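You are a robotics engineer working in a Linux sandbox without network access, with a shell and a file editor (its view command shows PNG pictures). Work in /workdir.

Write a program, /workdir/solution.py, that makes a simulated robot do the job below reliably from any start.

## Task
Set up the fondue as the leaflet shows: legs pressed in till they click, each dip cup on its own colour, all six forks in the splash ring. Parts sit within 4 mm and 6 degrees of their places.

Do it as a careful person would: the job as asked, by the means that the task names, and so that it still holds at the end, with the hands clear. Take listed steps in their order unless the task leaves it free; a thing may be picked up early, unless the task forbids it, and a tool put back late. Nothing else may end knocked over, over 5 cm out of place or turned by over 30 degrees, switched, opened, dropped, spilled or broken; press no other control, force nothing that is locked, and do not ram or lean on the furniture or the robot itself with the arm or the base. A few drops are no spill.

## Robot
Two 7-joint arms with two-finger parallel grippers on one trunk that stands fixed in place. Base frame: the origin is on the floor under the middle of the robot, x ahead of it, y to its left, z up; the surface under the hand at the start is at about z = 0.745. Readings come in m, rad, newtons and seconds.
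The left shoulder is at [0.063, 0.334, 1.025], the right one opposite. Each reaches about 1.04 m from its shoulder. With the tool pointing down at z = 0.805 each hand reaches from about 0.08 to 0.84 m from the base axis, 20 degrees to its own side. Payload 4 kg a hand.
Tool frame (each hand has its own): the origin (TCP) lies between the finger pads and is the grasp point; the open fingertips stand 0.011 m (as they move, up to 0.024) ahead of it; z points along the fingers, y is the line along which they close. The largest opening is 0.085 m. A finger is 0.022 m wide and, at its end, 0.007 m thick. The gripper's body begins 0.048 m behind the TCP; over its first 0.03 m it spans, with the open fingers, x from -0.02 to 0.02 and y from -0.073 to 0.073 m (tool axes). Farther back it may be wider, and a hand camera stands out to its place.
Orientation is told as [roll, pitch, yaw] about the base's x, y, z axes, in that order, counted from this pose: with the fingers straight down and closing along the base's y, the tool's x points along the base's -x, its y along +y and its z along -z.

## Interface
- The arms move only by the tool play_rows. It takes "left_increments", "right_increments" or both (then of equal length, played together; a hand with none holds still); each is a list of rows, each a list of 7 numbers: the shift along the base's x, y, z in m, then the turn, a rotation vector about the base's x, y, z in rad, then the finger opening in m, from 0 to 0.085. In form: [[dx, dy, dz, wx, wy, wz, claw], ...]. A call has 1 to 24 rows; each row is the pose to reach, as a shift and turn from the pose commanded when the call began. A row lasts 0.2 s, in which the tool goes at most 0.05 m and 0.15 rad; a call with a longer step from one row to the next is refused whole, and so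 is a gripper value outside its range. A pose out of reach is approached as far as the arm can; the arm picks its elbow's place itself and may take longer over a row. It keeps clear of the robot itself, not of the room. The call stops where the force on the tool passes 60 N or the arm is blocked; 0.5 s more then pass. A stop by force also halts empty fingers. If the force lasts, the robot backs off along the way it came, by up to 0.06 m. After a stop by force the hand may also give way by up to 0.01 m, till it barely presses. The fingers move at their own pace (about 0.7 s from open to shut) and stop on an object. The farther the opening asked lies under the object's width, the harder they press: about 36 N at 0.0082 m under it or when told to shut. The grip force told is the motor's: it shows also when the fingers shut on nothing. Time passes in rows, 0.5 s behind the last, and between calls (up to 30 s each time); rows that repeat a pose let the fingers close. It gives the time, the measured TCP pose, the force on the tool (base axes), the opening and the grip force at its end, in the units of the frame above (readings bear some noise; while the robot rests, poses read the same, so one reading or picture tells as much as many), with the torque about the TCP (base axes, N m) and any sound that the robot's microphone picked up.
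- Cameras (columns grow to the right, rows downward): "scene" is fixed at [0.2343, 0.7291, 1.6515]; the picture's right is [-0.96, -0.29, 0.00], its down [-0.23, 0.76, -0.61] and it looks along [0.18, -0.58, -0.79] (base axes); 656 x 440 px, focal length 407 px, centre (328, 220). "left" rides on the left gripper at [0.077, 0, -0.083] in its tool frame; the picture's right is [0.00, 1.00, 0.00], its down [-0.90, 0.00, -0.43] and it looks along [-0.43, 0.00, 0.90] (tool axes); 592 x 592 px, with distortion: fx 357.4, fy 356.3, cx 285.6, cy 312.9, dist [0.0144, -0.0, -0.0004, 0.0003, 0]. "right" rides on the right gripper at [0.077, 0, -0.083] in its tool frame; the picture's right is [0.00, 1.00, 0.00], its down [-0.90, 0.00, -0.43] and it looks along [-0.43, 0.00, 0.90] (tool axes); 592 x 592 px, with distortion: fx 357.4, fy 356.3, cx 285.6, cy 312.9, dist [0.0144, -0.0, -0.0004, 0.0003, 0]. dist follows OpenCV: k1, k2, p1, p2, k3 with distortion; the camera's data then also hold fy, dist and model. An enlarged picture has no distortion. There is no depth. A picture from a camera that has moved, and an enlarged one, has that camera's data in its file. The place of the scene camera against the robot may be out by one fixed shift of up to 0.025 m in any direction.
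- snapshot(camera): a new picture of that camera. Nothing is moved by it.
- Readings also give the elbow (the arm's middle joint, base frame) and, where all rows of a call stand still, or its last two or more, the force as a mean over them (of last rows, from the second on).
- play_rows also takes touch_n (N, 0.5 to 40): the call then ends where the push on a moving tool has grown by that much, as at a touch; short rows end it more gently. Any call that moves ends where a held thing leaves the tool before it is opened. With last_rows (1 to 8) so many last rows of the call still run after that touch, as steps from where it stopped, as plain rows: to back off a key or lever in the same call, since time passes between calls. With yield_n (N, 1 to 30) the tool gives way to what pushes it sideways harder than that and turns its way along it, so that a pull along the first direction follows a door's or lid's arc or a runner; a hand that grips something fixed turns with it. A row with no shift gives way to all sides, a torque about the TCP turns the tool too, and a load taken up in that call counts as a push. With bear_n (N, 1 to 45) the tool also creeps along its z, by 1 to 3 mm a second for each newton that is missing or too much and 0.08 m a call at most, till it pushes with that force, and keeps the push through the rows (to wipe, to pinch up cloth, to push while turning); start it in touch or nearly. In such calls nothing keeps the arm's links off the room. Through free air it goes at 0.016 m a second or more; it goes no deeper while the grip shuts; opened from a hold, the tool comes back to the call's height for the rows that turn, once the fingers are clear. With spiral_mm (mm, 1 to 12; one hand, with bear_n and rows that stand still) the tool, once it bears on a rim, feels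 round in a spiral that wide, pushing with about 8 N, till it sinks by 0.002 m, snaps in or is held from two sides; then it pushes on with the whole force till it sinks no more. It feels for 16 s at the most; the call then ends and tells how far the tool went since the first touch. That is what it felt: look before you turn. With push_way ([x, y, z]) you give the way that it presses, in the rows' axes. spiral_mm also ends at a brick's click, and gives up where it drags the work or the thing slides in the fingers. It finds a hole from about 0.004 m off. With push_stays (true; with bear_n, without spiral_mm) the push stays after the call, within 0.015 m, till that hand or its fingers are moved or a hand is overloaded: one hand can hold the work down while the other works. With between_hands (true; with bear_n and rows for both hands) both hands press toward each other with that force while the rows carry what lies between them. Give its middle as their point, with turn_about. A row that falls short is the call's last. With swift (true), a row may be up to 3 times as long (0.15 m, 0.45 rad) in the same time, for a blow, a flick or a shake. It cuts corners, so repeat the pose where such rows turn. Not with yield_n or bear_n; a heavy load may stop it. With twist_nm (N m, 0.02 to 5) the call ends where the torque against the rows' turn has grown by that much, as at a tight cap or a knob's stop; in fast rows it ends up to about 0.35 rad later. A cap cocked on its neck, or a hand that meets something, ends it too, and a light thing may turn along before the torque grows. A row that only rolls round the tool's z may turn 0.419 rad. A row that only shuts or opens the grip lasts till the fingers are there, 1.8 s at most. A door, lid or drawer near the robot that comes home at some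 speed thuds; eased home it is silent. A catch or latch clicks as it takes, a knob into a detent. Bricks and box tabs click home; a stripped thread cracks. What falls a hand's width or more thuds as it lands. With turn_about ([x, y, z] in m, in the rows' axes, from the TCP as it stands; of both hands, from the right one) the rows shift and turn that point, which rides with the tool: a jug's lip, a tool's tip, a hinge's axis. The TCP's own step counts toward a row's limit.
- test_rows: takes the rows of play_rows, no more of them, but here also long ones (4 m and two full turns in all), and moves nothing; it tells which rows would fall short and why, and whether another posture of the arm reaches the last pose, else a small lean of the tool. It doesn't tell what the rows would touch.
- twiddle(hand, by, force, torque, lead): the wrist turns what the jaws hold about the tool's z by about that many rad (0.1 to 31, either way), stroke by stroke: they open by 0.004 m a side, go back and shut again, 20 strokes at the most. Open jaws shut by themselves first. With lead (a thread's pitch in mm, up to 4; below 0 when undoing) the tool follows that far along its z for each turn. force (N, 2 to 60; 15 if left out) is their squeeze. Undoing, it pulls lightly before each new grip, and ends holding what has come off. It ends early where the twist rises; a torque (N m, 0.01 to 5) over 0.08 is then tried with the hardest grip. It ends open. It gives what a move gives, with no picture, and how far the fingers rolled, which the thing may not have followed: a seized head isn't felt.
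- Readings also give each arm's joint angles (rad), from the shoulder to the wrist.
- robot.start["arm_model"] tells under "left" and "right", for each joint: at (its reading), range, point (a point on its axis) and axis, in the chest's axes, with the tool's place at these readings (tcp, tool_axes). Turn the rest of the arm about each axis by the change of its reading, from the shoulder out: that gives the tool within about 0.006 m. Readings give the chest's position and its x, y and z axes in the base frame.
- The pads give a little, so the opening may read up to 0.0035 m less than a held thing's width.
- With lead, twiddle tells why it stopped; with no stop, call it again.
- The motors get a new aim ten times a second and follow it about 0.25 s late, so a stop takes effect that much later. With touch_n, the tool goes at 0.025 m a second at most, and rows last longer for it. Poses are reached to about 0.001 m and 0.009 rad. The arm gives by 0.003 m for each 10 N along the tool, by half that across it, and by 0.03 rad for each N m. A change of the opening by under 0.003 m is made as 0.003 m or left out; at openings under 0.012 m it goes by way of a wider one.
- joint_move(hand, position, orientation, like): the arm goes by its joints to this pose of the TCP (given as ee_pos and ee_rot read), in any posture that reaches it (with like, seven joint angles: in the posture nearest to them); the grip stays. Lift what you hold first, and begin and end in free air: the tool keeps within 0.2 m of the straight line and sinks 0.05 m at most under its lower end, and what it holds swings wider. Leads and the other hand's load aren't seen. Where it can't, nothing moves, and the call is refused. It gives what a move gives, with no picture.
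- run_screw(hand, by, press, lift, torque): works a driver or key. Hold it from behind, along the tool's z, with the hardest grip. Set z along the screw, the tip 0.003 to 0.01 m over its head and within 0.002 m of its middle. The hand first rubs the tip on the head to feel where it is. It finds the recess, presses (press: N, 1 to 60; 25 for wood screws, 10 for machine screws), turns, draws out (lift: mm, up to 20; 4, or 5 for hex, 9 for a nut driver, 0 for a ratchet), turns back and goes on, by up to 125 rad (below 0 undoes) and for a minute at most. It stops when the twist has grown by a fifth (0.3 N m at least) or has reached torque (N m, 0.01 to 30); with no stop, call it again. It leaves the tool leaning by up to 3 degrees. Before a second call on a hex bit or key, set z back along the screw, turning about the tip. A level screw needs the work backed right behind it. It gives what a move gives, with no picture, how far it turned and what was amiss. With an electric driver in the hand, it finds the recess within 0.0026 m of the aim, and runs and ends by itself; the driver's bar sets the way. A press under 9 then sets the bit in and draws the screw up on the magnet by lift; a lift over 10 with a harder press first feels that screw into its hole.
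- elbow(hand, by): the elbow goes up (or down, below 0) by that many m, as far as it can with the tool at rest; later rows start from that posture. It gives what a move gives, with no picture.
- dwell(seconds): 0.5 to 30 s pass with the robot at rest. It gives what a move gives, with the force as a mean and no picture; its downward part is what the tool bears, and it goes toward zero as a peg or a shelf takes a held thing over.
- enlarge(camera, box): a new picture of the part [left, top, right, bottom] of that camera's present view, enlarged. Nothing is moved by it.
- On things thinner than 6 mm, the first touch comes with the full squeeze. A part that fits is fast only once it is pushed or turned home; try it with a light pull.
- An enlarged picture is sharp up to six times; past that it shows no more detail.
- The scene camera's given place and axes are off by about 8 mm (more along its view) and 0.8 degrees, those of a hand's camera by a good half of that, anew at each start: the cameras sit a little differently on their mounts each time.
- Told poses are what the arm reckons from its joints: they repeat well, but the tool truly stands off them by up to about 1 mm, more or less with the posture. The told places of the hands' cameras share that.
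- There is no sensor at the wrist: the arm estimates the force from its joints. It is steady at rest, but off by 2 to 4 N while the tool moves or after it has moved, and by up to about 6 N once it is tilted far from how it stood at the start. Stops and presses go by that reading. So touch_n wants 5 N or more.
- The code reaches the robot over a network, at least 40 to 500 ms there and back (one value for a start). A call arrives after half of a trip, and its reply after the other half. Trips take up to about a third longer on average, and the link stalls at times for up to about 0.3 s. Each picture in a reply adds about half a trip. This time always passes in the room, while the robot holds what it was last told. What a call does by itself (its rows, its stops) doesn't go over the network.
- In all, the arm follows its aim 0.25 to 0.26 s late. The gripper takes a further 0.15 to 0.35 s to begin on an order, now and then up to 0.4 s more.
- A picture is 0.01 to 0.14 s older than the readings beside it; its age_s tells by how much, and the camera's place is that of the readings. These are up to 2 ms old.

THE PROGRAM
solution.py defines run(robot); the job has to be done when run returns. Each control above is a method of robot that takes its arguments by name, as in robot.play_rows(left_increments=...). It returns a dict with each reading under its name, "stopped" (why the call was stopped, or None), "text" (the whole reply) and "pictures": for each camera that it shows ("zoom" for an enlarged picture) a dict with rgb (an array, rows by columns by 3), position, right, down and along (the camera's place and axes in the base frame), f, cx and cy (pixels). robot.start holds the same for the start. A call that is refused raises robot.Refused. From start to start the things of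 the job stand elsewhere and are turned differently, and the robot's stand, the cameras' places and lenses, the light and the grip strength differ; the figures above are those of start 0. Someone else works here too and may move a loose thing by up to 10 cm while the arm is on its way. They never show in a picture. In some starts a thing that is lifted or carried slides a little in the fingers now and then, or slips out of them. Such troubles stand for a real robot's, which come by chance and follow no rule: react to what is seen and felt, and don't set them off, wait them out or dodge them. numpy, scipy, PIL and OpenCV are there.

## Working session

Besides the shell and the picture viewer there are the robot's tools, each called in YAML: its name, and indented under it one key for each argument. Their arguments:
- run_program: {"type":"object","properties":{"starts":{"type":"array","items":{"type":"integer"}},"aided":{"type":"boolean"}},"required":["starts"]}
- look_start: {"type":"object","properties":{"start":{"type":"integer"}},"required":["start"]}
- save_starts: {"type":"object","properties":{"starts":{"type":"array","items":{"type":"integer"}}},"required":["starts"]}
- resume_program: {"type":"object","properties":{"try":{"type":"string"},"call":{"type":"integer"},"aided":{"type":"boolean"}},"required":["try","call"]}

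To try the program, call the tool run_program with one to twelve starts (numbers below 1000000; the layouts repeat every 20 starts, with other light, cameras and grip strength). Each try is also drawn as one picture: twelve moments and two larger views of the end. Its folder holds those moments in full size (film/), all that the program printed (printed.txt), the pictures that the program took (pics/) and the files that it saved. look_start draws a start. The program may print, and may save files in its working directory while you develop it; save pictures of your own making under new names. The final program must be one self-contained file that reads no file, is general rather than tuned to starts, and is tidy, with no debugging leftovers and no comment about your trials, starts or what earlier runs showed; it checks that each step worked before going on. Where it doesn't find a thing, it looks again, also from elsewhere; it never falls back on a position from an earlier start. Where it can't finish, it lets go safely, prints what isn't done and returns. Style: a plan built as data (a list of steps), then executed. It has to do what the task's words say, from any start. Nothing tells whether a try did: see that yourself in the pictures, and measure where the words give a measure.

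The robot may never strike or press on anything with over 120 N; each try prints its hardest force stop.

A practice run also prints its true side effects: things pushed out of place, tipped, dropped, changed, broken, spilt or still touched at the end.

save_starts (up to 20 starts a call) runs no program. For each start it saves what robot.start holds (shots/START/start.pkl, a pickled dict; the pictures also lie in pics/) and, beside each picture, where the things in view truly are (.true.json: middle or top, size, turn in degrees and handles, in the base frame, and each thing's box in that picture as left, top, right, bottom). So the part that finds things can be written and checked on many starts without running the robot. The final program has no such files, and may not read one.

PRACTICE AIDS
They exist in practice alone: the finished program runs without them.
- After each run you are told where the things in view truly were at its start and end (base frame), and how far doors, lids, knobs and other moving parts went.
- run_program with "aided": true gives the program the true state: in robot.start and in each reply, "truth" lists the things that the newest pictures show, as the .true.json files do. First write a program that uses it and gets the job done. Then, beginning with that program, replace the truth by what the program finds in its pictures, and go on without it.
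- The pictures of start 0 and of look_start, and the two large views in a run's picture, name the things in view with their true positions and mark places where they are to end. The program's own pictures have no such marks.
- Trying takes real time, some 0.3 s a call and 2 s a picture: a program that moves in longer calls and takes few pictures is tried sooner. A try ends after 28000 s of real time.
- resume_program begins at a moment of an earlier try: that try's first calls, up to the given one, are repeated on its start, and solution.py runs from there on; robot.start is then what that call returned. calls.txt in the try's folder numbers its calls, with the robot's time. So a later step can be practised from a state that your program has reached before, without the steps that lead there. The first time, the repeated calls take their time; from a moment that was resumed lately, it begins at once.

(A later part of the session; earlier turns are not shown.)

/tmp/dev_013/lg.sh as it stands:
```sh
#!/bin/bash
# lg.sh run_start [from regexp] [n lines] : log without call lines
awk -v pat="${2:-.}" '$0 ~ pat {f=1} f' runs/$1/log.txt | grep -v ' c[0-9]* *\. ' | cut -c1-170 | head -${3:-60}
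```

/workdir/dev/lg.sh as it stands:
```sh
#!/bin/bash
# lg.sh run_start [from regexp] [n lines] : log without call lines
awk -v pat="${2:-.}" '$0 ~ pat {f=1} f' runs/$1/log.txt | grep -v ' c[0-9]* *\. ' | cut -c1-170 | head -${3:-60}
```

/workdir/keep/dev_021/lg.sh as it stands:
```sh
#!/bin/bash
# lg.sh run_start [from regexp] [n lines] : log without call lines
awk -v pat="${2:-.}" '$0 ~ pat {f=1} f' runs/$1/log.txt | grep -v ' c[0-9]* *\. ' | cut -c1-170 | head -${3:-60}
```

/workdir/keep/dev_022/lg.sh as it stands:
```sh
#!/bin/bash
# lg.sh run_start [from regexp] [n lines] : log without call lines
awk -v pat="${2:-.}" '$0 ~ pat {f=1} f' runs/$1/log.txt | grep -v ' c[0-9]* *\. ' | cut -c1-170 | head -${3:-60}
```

View /tmp/a.png

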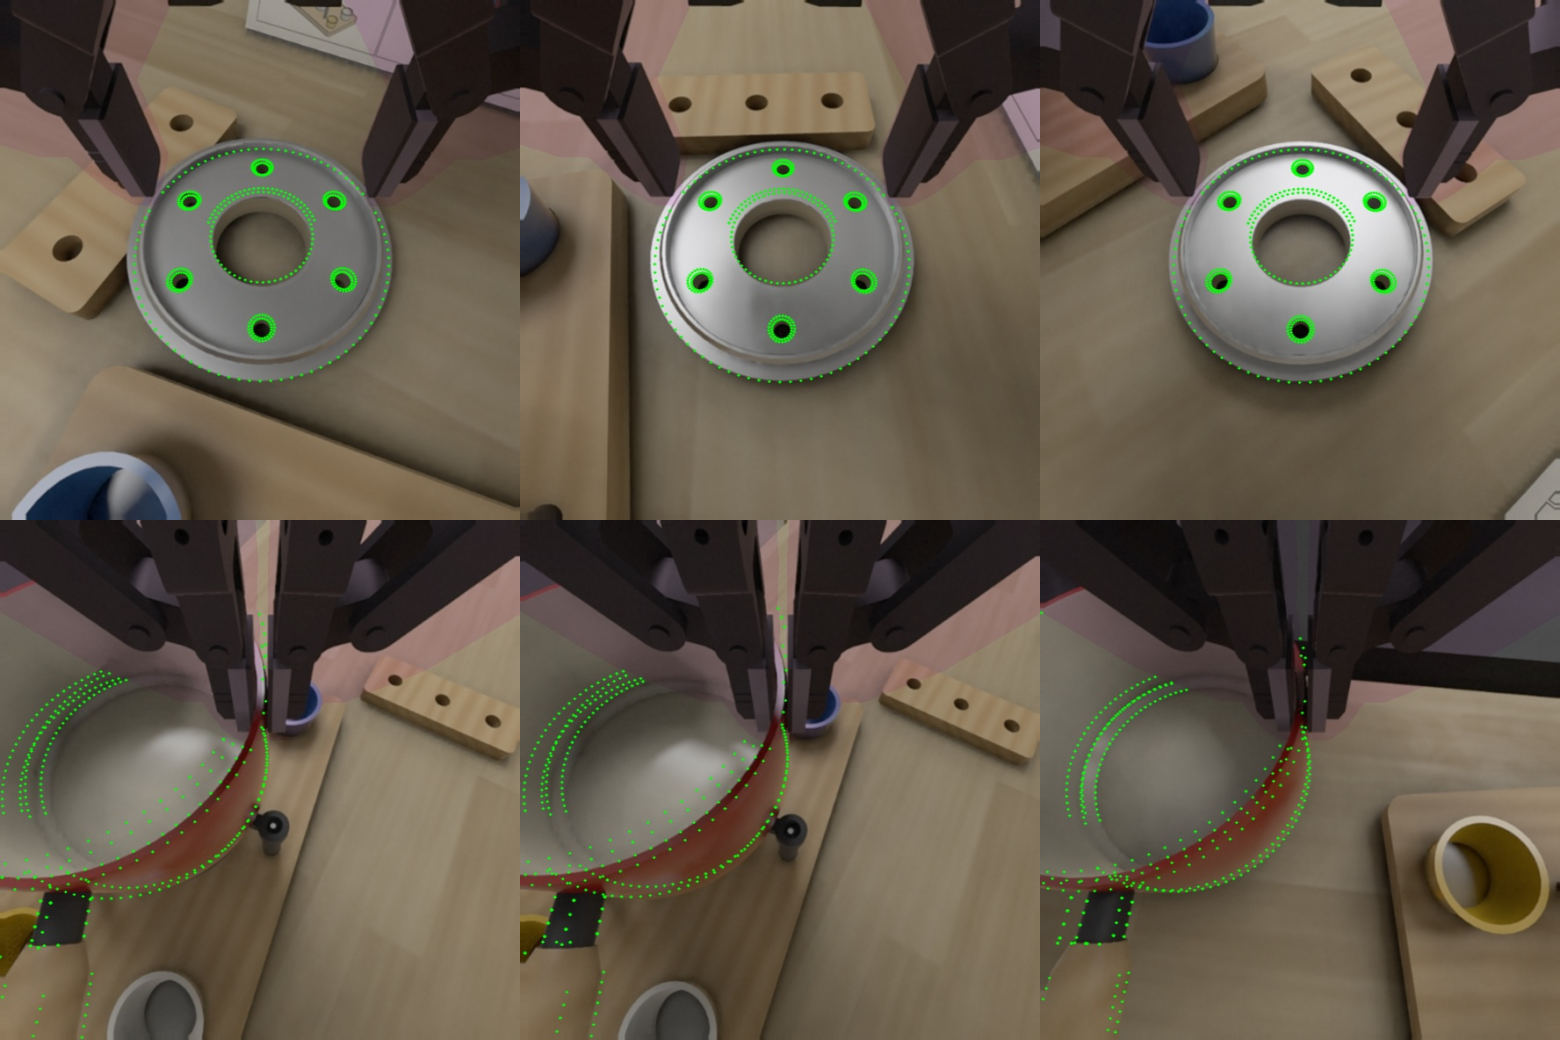

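```bash
cd /workdir && for s in 49 50; do echo == $s; dev/lg.sh 028_start$s 'STEP pot ring' 60 | awk '/STEP fork 2/{exit} {print}' | grep -vE ' review |STOCK' | cut -c1-175 | tail -n 26; grep -E 'review (SPL|POT)' runs/028_start$s/log.txt | tail -2 | cut -c1-120; done; cat dev/stack.py | head -30
```

```text
== 49
 315.5 c196    locate POT_RING sure 0.59 d [ 0.1 -0.2  0. ] dyaw -0.1 [370.4 531.5 745. ] yaw 41.2 tilt 0.0 [58]
 320.6 c199 PRINT pot ring: the fingers did not close on the part
 347.1 c219 STEP pot ring 0.0s [394.9 596.8 745. ] yaw 39.8 tilt 0.0 left cost 0.1 lean 0->0 w 8 seat [385.5  72.  821.7] yaw -29.9 tilt 0.0
 359.3 c224    locate POT_RING sure 0.61 d [ 0.3 -0.7  0. ] dyaw -0.2 [395.2 596.2 745. ] yaw 39.7 tilt 0.0 [67]
 371.0 c231    load 0.74 0.72 slid [ 0.2  0.8 -0.6] turned deg [-0.1 -0.   0.2] foot [ 0.3  0.8 -0.5] [68]
 371.0 c231    host  [385.5  72.  745. ] yaw 90.1 tilt 0.0 
 374.9 c233    let go at [386.1  71.6 821.9] yaw -29.8 tilt 0.3 level 76.9
 377.4 c236    inspect POT_RING  True sure 0.62 off [ 0.6 -0.2 -0.1] dyaw 0.2 tilt 0.3 [69]
 377.4 c236 STEP pot 0.1s [ 419.  -237.2  745.1] yaw -96.1 tilt 0.2 right cost 1.7 lean 0->0 w 5 seat [385.8  71.8 826.8] yaw 110.1 tilt 0.0
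 397.4 c240    locate POT sure 0.67 d [ 0.5  0.8 -0. ] dyaw 0.3 [ 419.5 -236.4  745.1] yaw -95.8 tilt 0.2 [70]
 418.2 c247    load 0.39 0.67 slid [-1.3 -0.3 -0.1] turned deg [-0.9 -0.4  2. ] foot [0.5 0.8 0.9] [71]
 418.2 c247    host 0.70 [385.4  72.5 821.6] yaw -29.2 tilt 0.3 
 421.8 c249    let go at [385.8  71.9 826.7] yaw 110.2 tilt 0.1 level 81.7
 446.7 c260    INSPECT4 POT  True sure 0.64 off [ 2.  -0.9 -0.4] dyaw 0.1 tilt 0.6 [72, 73, 74, 75]
 446.7 c260 STEP splash ring 0.0s [580.5 455.2 745.4] yaw 0.2 tilt 0.4 left cost 0.3 lean 0->0 w 57 seat [386.9  71.5 904.9] yaw -29.8 tilt 0.0
 465.6 c265    locate SPLASH_RING sure 0.76 d [-0.2  0.4  0. ] dyaw -1.9 [580.3 455.5 745.4] yaw -1.7 tilt 0.4 [76]
 477.3 c272    load 0.81 0.81 slid [ 0.   0.5 -0.4] turned deg [0.1 0.4 0.1] foot [ 0.1  0.5 -0.4] [77]
 477.3 c272    host 0.94 0.94 0.83 [387.1  70.7 826.4] yaw 110.3 tilt 0.6 
 480.8 c274    let go at [386.7  70.9 904.8] yaw -29.7 tilt 0.1 level 159.8
 483.1 c277    inspect SPLASH_RING  True sure 0.75 off [ 0.2 -0.4  0.2] dyaw 0.2 tilt 0.2 [78]
 483.1 c277 STEP fork 1 0.4s [ 583.2 -173.1  757.4] yaw 0.0 tilt 0.5 right cost 1.9 lean 11->10 w 14 seat [346.6  93.6 843.5] yaw 60.3 tilt 0.0
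 491.8 c281    locate FORK sure 0.89 d [-0.3  0.8 -0. ] dyaw -0.0 [ 582.8 -172.3  757.4] yaw 0.0 tilt 0.5 [79]
 503.4 c289    load 0.79 0.79 slid [-0.3 -1.1  0.7] turned deg [-0.9  0.5  0. ] foot [1.  1.4 0.5] [80, 81]
 503.4 c289    host 0.97 0.97 0.73 [386.4  70.9 905.1] yaw -29.8 tilt 0.2 [80]
 509.4 c291    let go at [346.5  93.7 843. ] yaw 60.1 tilt 0.1 level 98.0
 512.0 c294    inspect FORK  True sure 0.87 off [-0.  -0.9 -0.6]  tilt 0.1 [82]
 347.1 c219      review POT_RING  False sure 0.01 off [0. 0. 0.] dyaw 0.0 tilt 0.0 
 347.1 c219      review POT_RING  False sure 0.12 off [0. 0. 0.] dyaw 0.0 tilt 0.0 
== 50
 350.2 c191 STEP pot ring 0.0s [532.3 420.4 745. ] yaw 53.0 tilt 0.0 left cost 0.3 lean 0->0 w 8 seat [518.3 -27.3 821.7] yaw 30.0 tilt 0.0
 362.5 c197    locate POT_RING sure 0.68 d [-0.6  0.4  0. ] dyaw 0.0 [531.7 420.8 745. ] yaw 53.0 tilt 0.0 [60]
 374.2 c204    load 0.83 0.82 slid [ 0.2 -0.8 -0.2] turned deg [ 0.2 -0.3 -0.8] foot [ 1.  -0.8 -0. ] [61]
 374.2 c204    host  [518.3 -27.3 745. ] yaw -90.0 tilt 0.0 
 378.9 c206    let go at [518.6 -26.9 821.6] yaw 30.1 tilt 0.2 level 76.6
 381.6 c209    inspect POT_RING  True sure 0.69 off [ 0.1  0.1 -0.3] dyaw 0.2 tilt 0.1 [62]
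 381.6 c209 STEP pot 0.1s [ 472.4 -320.5  745. ] yaw -105.3 tilt 0.0 right cost 1.5 lean 0->0 w 5 seat [518.3 -27.2 826.8] yaw -70.0 tilt 0.0
 390.6 c213    locate POT sure 0.58 d [-0.6  0.4 -0. ] dyaw 3.8 [ 471.8 -320.1  745. ] yaw -101.5 tilt 0.0 [63]
 403.6 c220    load 0.69 0.67 slid [ 0.  -0.2 -0.1] turned deg [-1.1 -0.2  0. ] foot [-0.2  1.1  1.1] [64]
 403.6 c220    host 1.00 1.00 0.83 [518.6 -27.9 821.4] yaw 30.2 tilt 0.1 
 408.2 c222    let go at [518.7 -27.2 826.3] yaw -70.0 tilt 0.2 level 81.3
 431.4 c233    INSPECT4 POT  True sure 0.74 off [ 1.2  0.8 -0.5] dyaw -3.6 tilt 0.1 [65, 66, 67, 68]
 431.4 c233 STEP splash ring 0.0s [721.7 432.4 745. ] yaw 8.3 tilt 0.0 left cost 0.4 lean 0->0 w 57 seat [518.7 -27.8 904.9] yaw -30.1 tilt 0.0
 452.7 c238    locate SPLASH_RING sure 0.45 d [0.9 2.9 0. ] dyaw -1.0 [722.6 435.4 745. ] yaw 7.3 tilt 0.0 [69]
 465.7 c246    load 0.34 0.77 slid [ 2.9  0.2 -0.2] turned deg [-0.  -0.   0.1] foot [ 2.9  0.2 -0.2] [70]
 465.7 c246    host 0.57 [519.  -27.5 826.3] yaw -74.1 tilt 0.1 
 470.0 c248    let go at [518.8 -27.9 904.3] yaw -30.0 tilt 0.0 level 159.3
 472.7 c251    inspect SPLASH_RING  True sure 0.79 off [ 0.3 -0.1 -1. ] dyaw 0.2 tilt 0.1 [71]
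 472.7 c251 STEP fork 1 0.3s [ 590.1 -250.3  757. ] yaw 0.0 tilt 0.0 right cost 1.4 lean 10->10 w 14 seat [518.8  18.1 843.5] yaw 45.0 tilt 0.0
 481.6 c255    locate FORK sure 0.83 d [-0.4  0.6 -0. ] dyaw -0.0 [ 589.6 -249.7  757. ] yaw 0.0 tilt 0.0 [72]
 494.2 c263    load 0.93 0.93 slid [-0.1 -1.1  0.3] turned deg [-0.6  0.1  0. ] foot [0.1 0.4 0.3] [73, 74]
 494.2 c263    host 1.00 1.00 0.70 [519.2 -28.8 903.9] yaw -29.7 tilt 0.1 [73]
 501.3 c265    let go at [519.4  17.4 842.8] yaw 45.4 tilt 0.2 level 97.8
 504.2 c268    inspect FORK  True sure 0.87 off [-0.3 -0.1 -0.6]  tilt 0.3 [75]
import re,sys,glob,numpy as np
np.set_printoptions(suppress=True,precision=1,linewidth=220,floatmode='fixed')
V=lambda s:np.array(s.split(),float)
for f in [g for r in sys.argv[1:] for g in sorted(glob.glob(f'runs/{r}_*/log.txt'))]:
    T=open(f).read()
    try:
        a=T.rindex('STEP pot ring'); b=re.findall(r'STEP pot \d',T)[-1]; b=T.rindex(b); c=T.rindex('STEP splash'); d=T.index('STEP fork 1')
    except Exception: continue
    R,P,S,F=T[a:b],T[b:c],T[c:d],T[d:]
    board=V(re.findall(r'host +[\d. ]*\[(.*?)\]',R)[-1])[:2]
    ring=V(re.search(r'seat \[(.*?)\]',P)[1])[:2]; ring2=V(re.findall(r'host [\d. ]*\[(.*?)\]',P)[-1])[:2]
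    lg=re.findall(r'let go at \[(.*?)\] yaw (\S+) tilt (\S+)',P)[-1]; pot=V(re.search(r'seat \[(.*?)\]',S)[1])[:2]
    ld=re.findall(r'load (\S+) (\S+) slid \[(.*?)\] turned deg \[(.*?)\] foot \[(.*?)\] \[(\d+)',P)[-1]
    call=re.findall(r'\. play_ (\w) \{.touch.*?\[(.*?)\]',P)[-1]; tcp=V(call[1])[:2]
    u=(tcp-pot)/np.linalg.norm(tcp-pot); dv=pot-V(lg[0])[:2]
    sp=V(re.search(r'host [\d. ]*\[(.*?)\]',F)[1])[:2]
    print(f.split('/')[1],call[0],'ring',ring-board,'ring2',ring2-board,'letgo',V(lg[0])[:2]-board,'z %.1f'%(V(lg[0])[2]-745),'pot',pot-board,'splash',sp-board,'| toward hand %.1f side %.1f'%(dv@u,u[0]*dv[1]-u[1]*dv[0]),'load',ld[0],ld[1],V(ld[2]),V(ld[3]),ld[5])
```

```bash
cd /workdir && python3 dev/stack.py 020 022 028 | cut -c1-230; grep -E 'host .*90[0-9]\.' runs/028_start49/log.txt | cut -c1-100
```

```text
020_start36 r ring [ 0.2 -0.5] ring2 [ 1.3 -0.6] letgo [ 0.8 -0.7] z 81.5 pot [-0.1 -1.3] splash [ 0.7 -1.7] | toward hand 0.7 side -0.8 load 0.67 0.65 [ 0.6 -0.4 -0.4] [-0.9 -0.5  0.2] 60
020_start37 r ring [ 0.7 -0.1] ring2 [0.9 0.0] letgo [0.6 0.3] z 81.4 pot [0.0 0.4] splash [-0.3  0.3] | toward hand 0.2 side 0.6 load 0.27 0.77 [-0.7  0.7  3.8] [-0.7  0.5  0.1] 60
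020_start38 r ring [0.1 0.1] ring2 [ 1.0 -0.2] letgo [1.6 0.2] z 82.2 pot [ 1.7 -0.2] splash [ 2.3 -0.5] | toward hand -0.0 side -0.4 load 0.64 0.64 [-0.6 -0.8 -1.1] [ 0.6 -0.1  0.3] 70
020_start39 l ring [-0.5 -0.1] ring2 [ 0.2 -0.3] letgo [0.5 0.6] z 82.4 pot [ 0.5 -0.5] splash [ 0.7 -0.2] | toward hand -0.7 side 0.8 load 0.74 0.75 [-0.6  0.7 -1.2] [-1.1  0.2 -0.1] 61
020_start40 l ring [-0.2 -0.6] ring2 [ 1.3 -1.6] letgo [ 1.5 -1.7] z 159.8 pot [ 1.3 -1.5] splash [ 0.4 -1.3] | toward hand 0.1 side 0.3 load 0.33 0.53 [ 0.0 -0.0  2.5] [ 0.0  0.6 -0.7] 84
020_start41 l ring [0.2 0.3] ring2 [ 0.4 -0.1] letgo [0.4 0.2] z 81.7 pot [-0.3 -0.9] splash [-0.2  0.5] | toward hand 0.5 side 1.2 load 0.68 0.64 [-0.9  0.2 -0.6] [-0.8 -0.1 -0.2] 61
020_start42 l ring [-0.1  0.2] ring2 [0.2 0.2] letgo [ 1.0 -0.6] z 79.1 pot [-0.2  0.0] splash [-0.6 -0.8] | toward hand 1.3 side 0.3 load 0.50 0.58 [1.0 0.4 3.1] [-0.1 -0.5  0.0] 71
020_start43 r ring [0.2 0.3] ring2 [ 0.2 -0.7] letgo [-0.2 -0.2] z 81.6 pot [ 0.3 -0.8] splash [ 0.3 -0.6] | toward hand -0.7 side -0.2 load 0.69 0.69 [ 0.1  0.4 -0.7] [-0.6  0.4  0.0] 69
022_start1 l ring [-0.2  0.0] ring2 [-0.3 -0.1] letgo [-0.5  0.1] z 82.0 pot [-0.5 -1.0] splash [-0.3 -1.4] | toward hand 0.1 side 1.1 load 0.35 0.75 [-4.1 -0.0  4.4] [ 0.0 -0.6  3.5] 65
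022_start12 r ring [-0.1 -0.1] ring2 [ 0.1 -0.6] letgo [-0.2 -1.2] z 81.6 pot [ 0.2 -0.6] splash [-0.1 -1.0] | toward hand -0.7 side -0.3 load 0.33 0.71 [-0.4  0.6  0.7] [-0.6 -0.3  0.6] 81
022_start13 l ring [0.1 0.3] ring2 [0.0 0.8] letgo [0.3 0.2] z 82.3 pot [0.3 0.1] splash [-0.3  0.2] | toward hand -0.1 side -0.0 load 0.65 0.65 [ 0.2  1.0 -1.0] [-0.6 -0.1 -0.4] 62
022_start16 r ring [-0.1 -0.1] ring2 [ 0.2 -0.4] letgo [0.2 0.4] z 81.6 pot [ 0.0 -0.3] splash [0.4 0.6] | toward hand 0.7 side -0.1 load 0.62 0.63 [ 0.5 -0.0 -0.7] [-0.9  0.1 -0.4] 88
022_start3 r ring [0.2 0.2] ring2 [ 0.2 -0.4] letgo [0.5 0.7] z 81.6 pot [-0.1  0.2] splash [ 0.0 -0.1] | toward hand -0.2 side 0.7 load 0.72 0.72 [0.2 0.2 0.2] [-1.0  0.4  0.0] 70
022_start4 r ring [-0.3 -0.1] ring2 [-0.3 -0.3] letgo [0.3 0.3] z 82.8 pot [0.2 0.1] splash [0.9 0.0] | toward hand 0.2 side -0.1 load 0.52 0.57 [ 0.2  1.4 -1.3] [-0.1  0.0 -0.5] 64
022_start7 r ring [-0.2  0.2] ring2 [-1.2  0.8] letgo [-1.1  0.6] z 81.2 pot [-1.3  0.4] splash [-1.1 -0.3] | toward hand -0.2 side 0.2 load 0.55 0.73 [-0.5  1.1  0.9] [-0.6  0.0  0.1] 60
022_start9 r ring [-0.1  0.1] ring2 [-0.2 -0.6] letgo [0.5 0.2] z 82.2 pot [-0.5 -0.4] splash [-0.7 -0.1] | toward hand -1.1 side -0.2 load 0.51 0.68 [-0.8  0.7 -0.5] [-0.6 -0.0  0.4] 61
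028_start44 r ring [0.2 0.4] ring2 [ 1.9 -0.2] letgo [ 2.4 -0.8] z 81.8 pot [ 1.1 -0.5] splash [ 2.1 -0.5] | toward hand 0.1 side 1.3 load 0.72 0.73 [-0.4  0.7 -0.9] [-0.6  0.2 -0.1] 68
028_start45 l ring [0.2 0.2] ring2 [0.3 0.3] letgo [0.1 0.1] z 84.4 pot [0.3 0.5] splash [0.3 0.4] | toward hand 0.4 side 0.1 load 0.48 0.41 [ 0.3 -1.1 -1.0] [ 0.5 -0.3 -0.1] 77
028_start47 r ring [-0.1 -0.1] ring2 [-0.5 -0.4] letgo [-0.8 -0.6] z 81.9 pot [-1.0 -0.4] splash [-1.1 -0.7] | toward hand 0.2 side 0.2 load 0.64 0.63 [-0.4  1.2 -0.4] [-0.1  0.1 -0.1] 60
028_start48 r ring [-0.1  0.1] ring2 [-0.2  0.2] letgo [-0.8 -0.6] z 81.6 pot [0.0 0.4] splash [-0.5  0.4] | toward hand -0.9 side -1.0 load 0.57 0.51 [-0.1  0.5 -0.4] [-0.6 -0.4 -0.0] 60
028_start49 r ring [ 0.3 -0.2] ring2 [-0.1  0.5] letgo [ 0.3 -0.1] z 81.7 pot [ 1.4 -0.5] splash [ 0.9 -1.1] | toward hand 0.9 side -0.8 load 0.39 0.67 [-1.3 -0.3 -0.1] [-0.9 -0.4  2.0] 71
028_start50 r ring [0.0 0.1] ring2 [ 0.3 -0.6] letgo [0.4 0.1] z 81.3 pot [ 0.4 -0.5] splash [ 0.9 -1.5] | toward hand -0.6 side 0.1 load 0.69 0.67 [ 0.0 -0.2 -0.1] [-1.1 -0.2  0.0] 64
028_start51 r ring [-0.1  0.2] ring2 [ 0.4 -0.8] letgo [0.7 0.4] z 81.4 pot [-0.1  0.0] splash [0.2 0.7] | toward hand -0.3 side 0.8 load 0.73 0.59 [-0.7  0.7 -1.5] [-0.8  0.3 -0.2] 77
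 503.4 c289    host 0.97 0.97 0.73 [386.4  70.9 905.1] yaw -29.8 tilt 0.2 [80]
 528.4 c305    host 0.97 0.97 0.71 [386.5  70.9 905.1] yaw -29.9 tilt 0.2 [84]
 554.2 c321    host 1.00 1.00 0.75 [386.6  71.  905.1] yaw -30.0 tilt 0.2 [88]
 578.7 c336    host 1.00 1.00 0.76 [387.2  70.5 905.1] yaw -30.0 tilt 0.2 [92]
 602.0 c351    host 0.97 0.97 0.77 [386.8  70.7 905.1] yaw -30.2 tilt 0.2 [96]
 628.6 c368    host 0.98 0.98 0.80 [387.1  69.6 905.1] yaw -30.2 tilt 0.2 [100]
```

```bash
cd /workdir && cat > /tmp/v.py <<'E'
import cv2,glob,numpy as np
fs=[glob.glob(f'runs/028_start{s}/o{n:03d}_*')[0] for s,n in ((50,63),(50,64),(49,70),(49,71))]
ims=[cv2.resize(cv2.imread(f),(592,592),interpolation=cv2.INTER_AREA) for f in fs]
cv2.imwrite('/tmp/a.png',np.vstack([np.hstack(ims[:2]),np.hstack(ims[2:])]))
E
python3 /tmp/v.py; grep -h 'INSPECT4 POT ' runs/0{16,19,20,22,28}_*/log.txt | sed -E 's/.*sure (\S+) off (\[[^]]*\]) dyaw (\S+).*/\2 \3/' | tr -d '[]' | awk '{printf "%.1f/%.1f ", sqrt($1*$1+$2*$2), $4}'; echo; grep -h 'locate POT ' runs/0{19,20,22,28}_*/log.txt | sed -E 's/.*sure (\S+) d (\[[^]]*\]) dyaw (\S+).*/\1:\3/' | tr '\n' ' '
```

```text
0.5/2.5 1.4/1.0 1.3/1.1 1.1/0.4 1.4/0.9 1.1/1.5 1.7/-3.1 2.3/0.6 0.2/0.4 1.3/-1.0 0.4/0.6 1.8/0.1 1.2/-1.5 0.1/-0.2 0.9/0.6 1.3/-0.0 0.4/1.0 0.4/0.8 0.5/0.8 0.4/0.3 0.6/0.2 0.6/-0.4 0.5/-0.0 0.1/0.1 1.0/-0.5 1.1/0.0 1.0/0.6 1.4/0.7 0.7/-0.2 1.8/-0.1 0.5/0.7 0.2/0.6 2.2/0.1 1.4/-3.6 0.9/1.9 
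0.71:-0.0 0.68:0.1 0.67:-0.2 0.61:3.4 0.76:-0.2 0.81:-0.1 0.56:0.3 0.72:-0.1 0.66:0.1 0.77:0.1 0.63:-0.5 0.77:0.2 0.61:-0.4 0.75:0.2 0.81:-0.2 0.60:0.1 0.61:-0.9 0.76:0.2 0.85:-0.2 0.83:-0.1 0.72:0.2 0.61:0.1 0.77:0.2 0.68:-0.2 0.66:-0.1 0.57:-0.1 0.73:0.7 0.76:0.3 0.81:0.2 0.71:-0.0 0.70:-0.1 0.67:0.3 0.58:3.8 0.59:-0.4 
```

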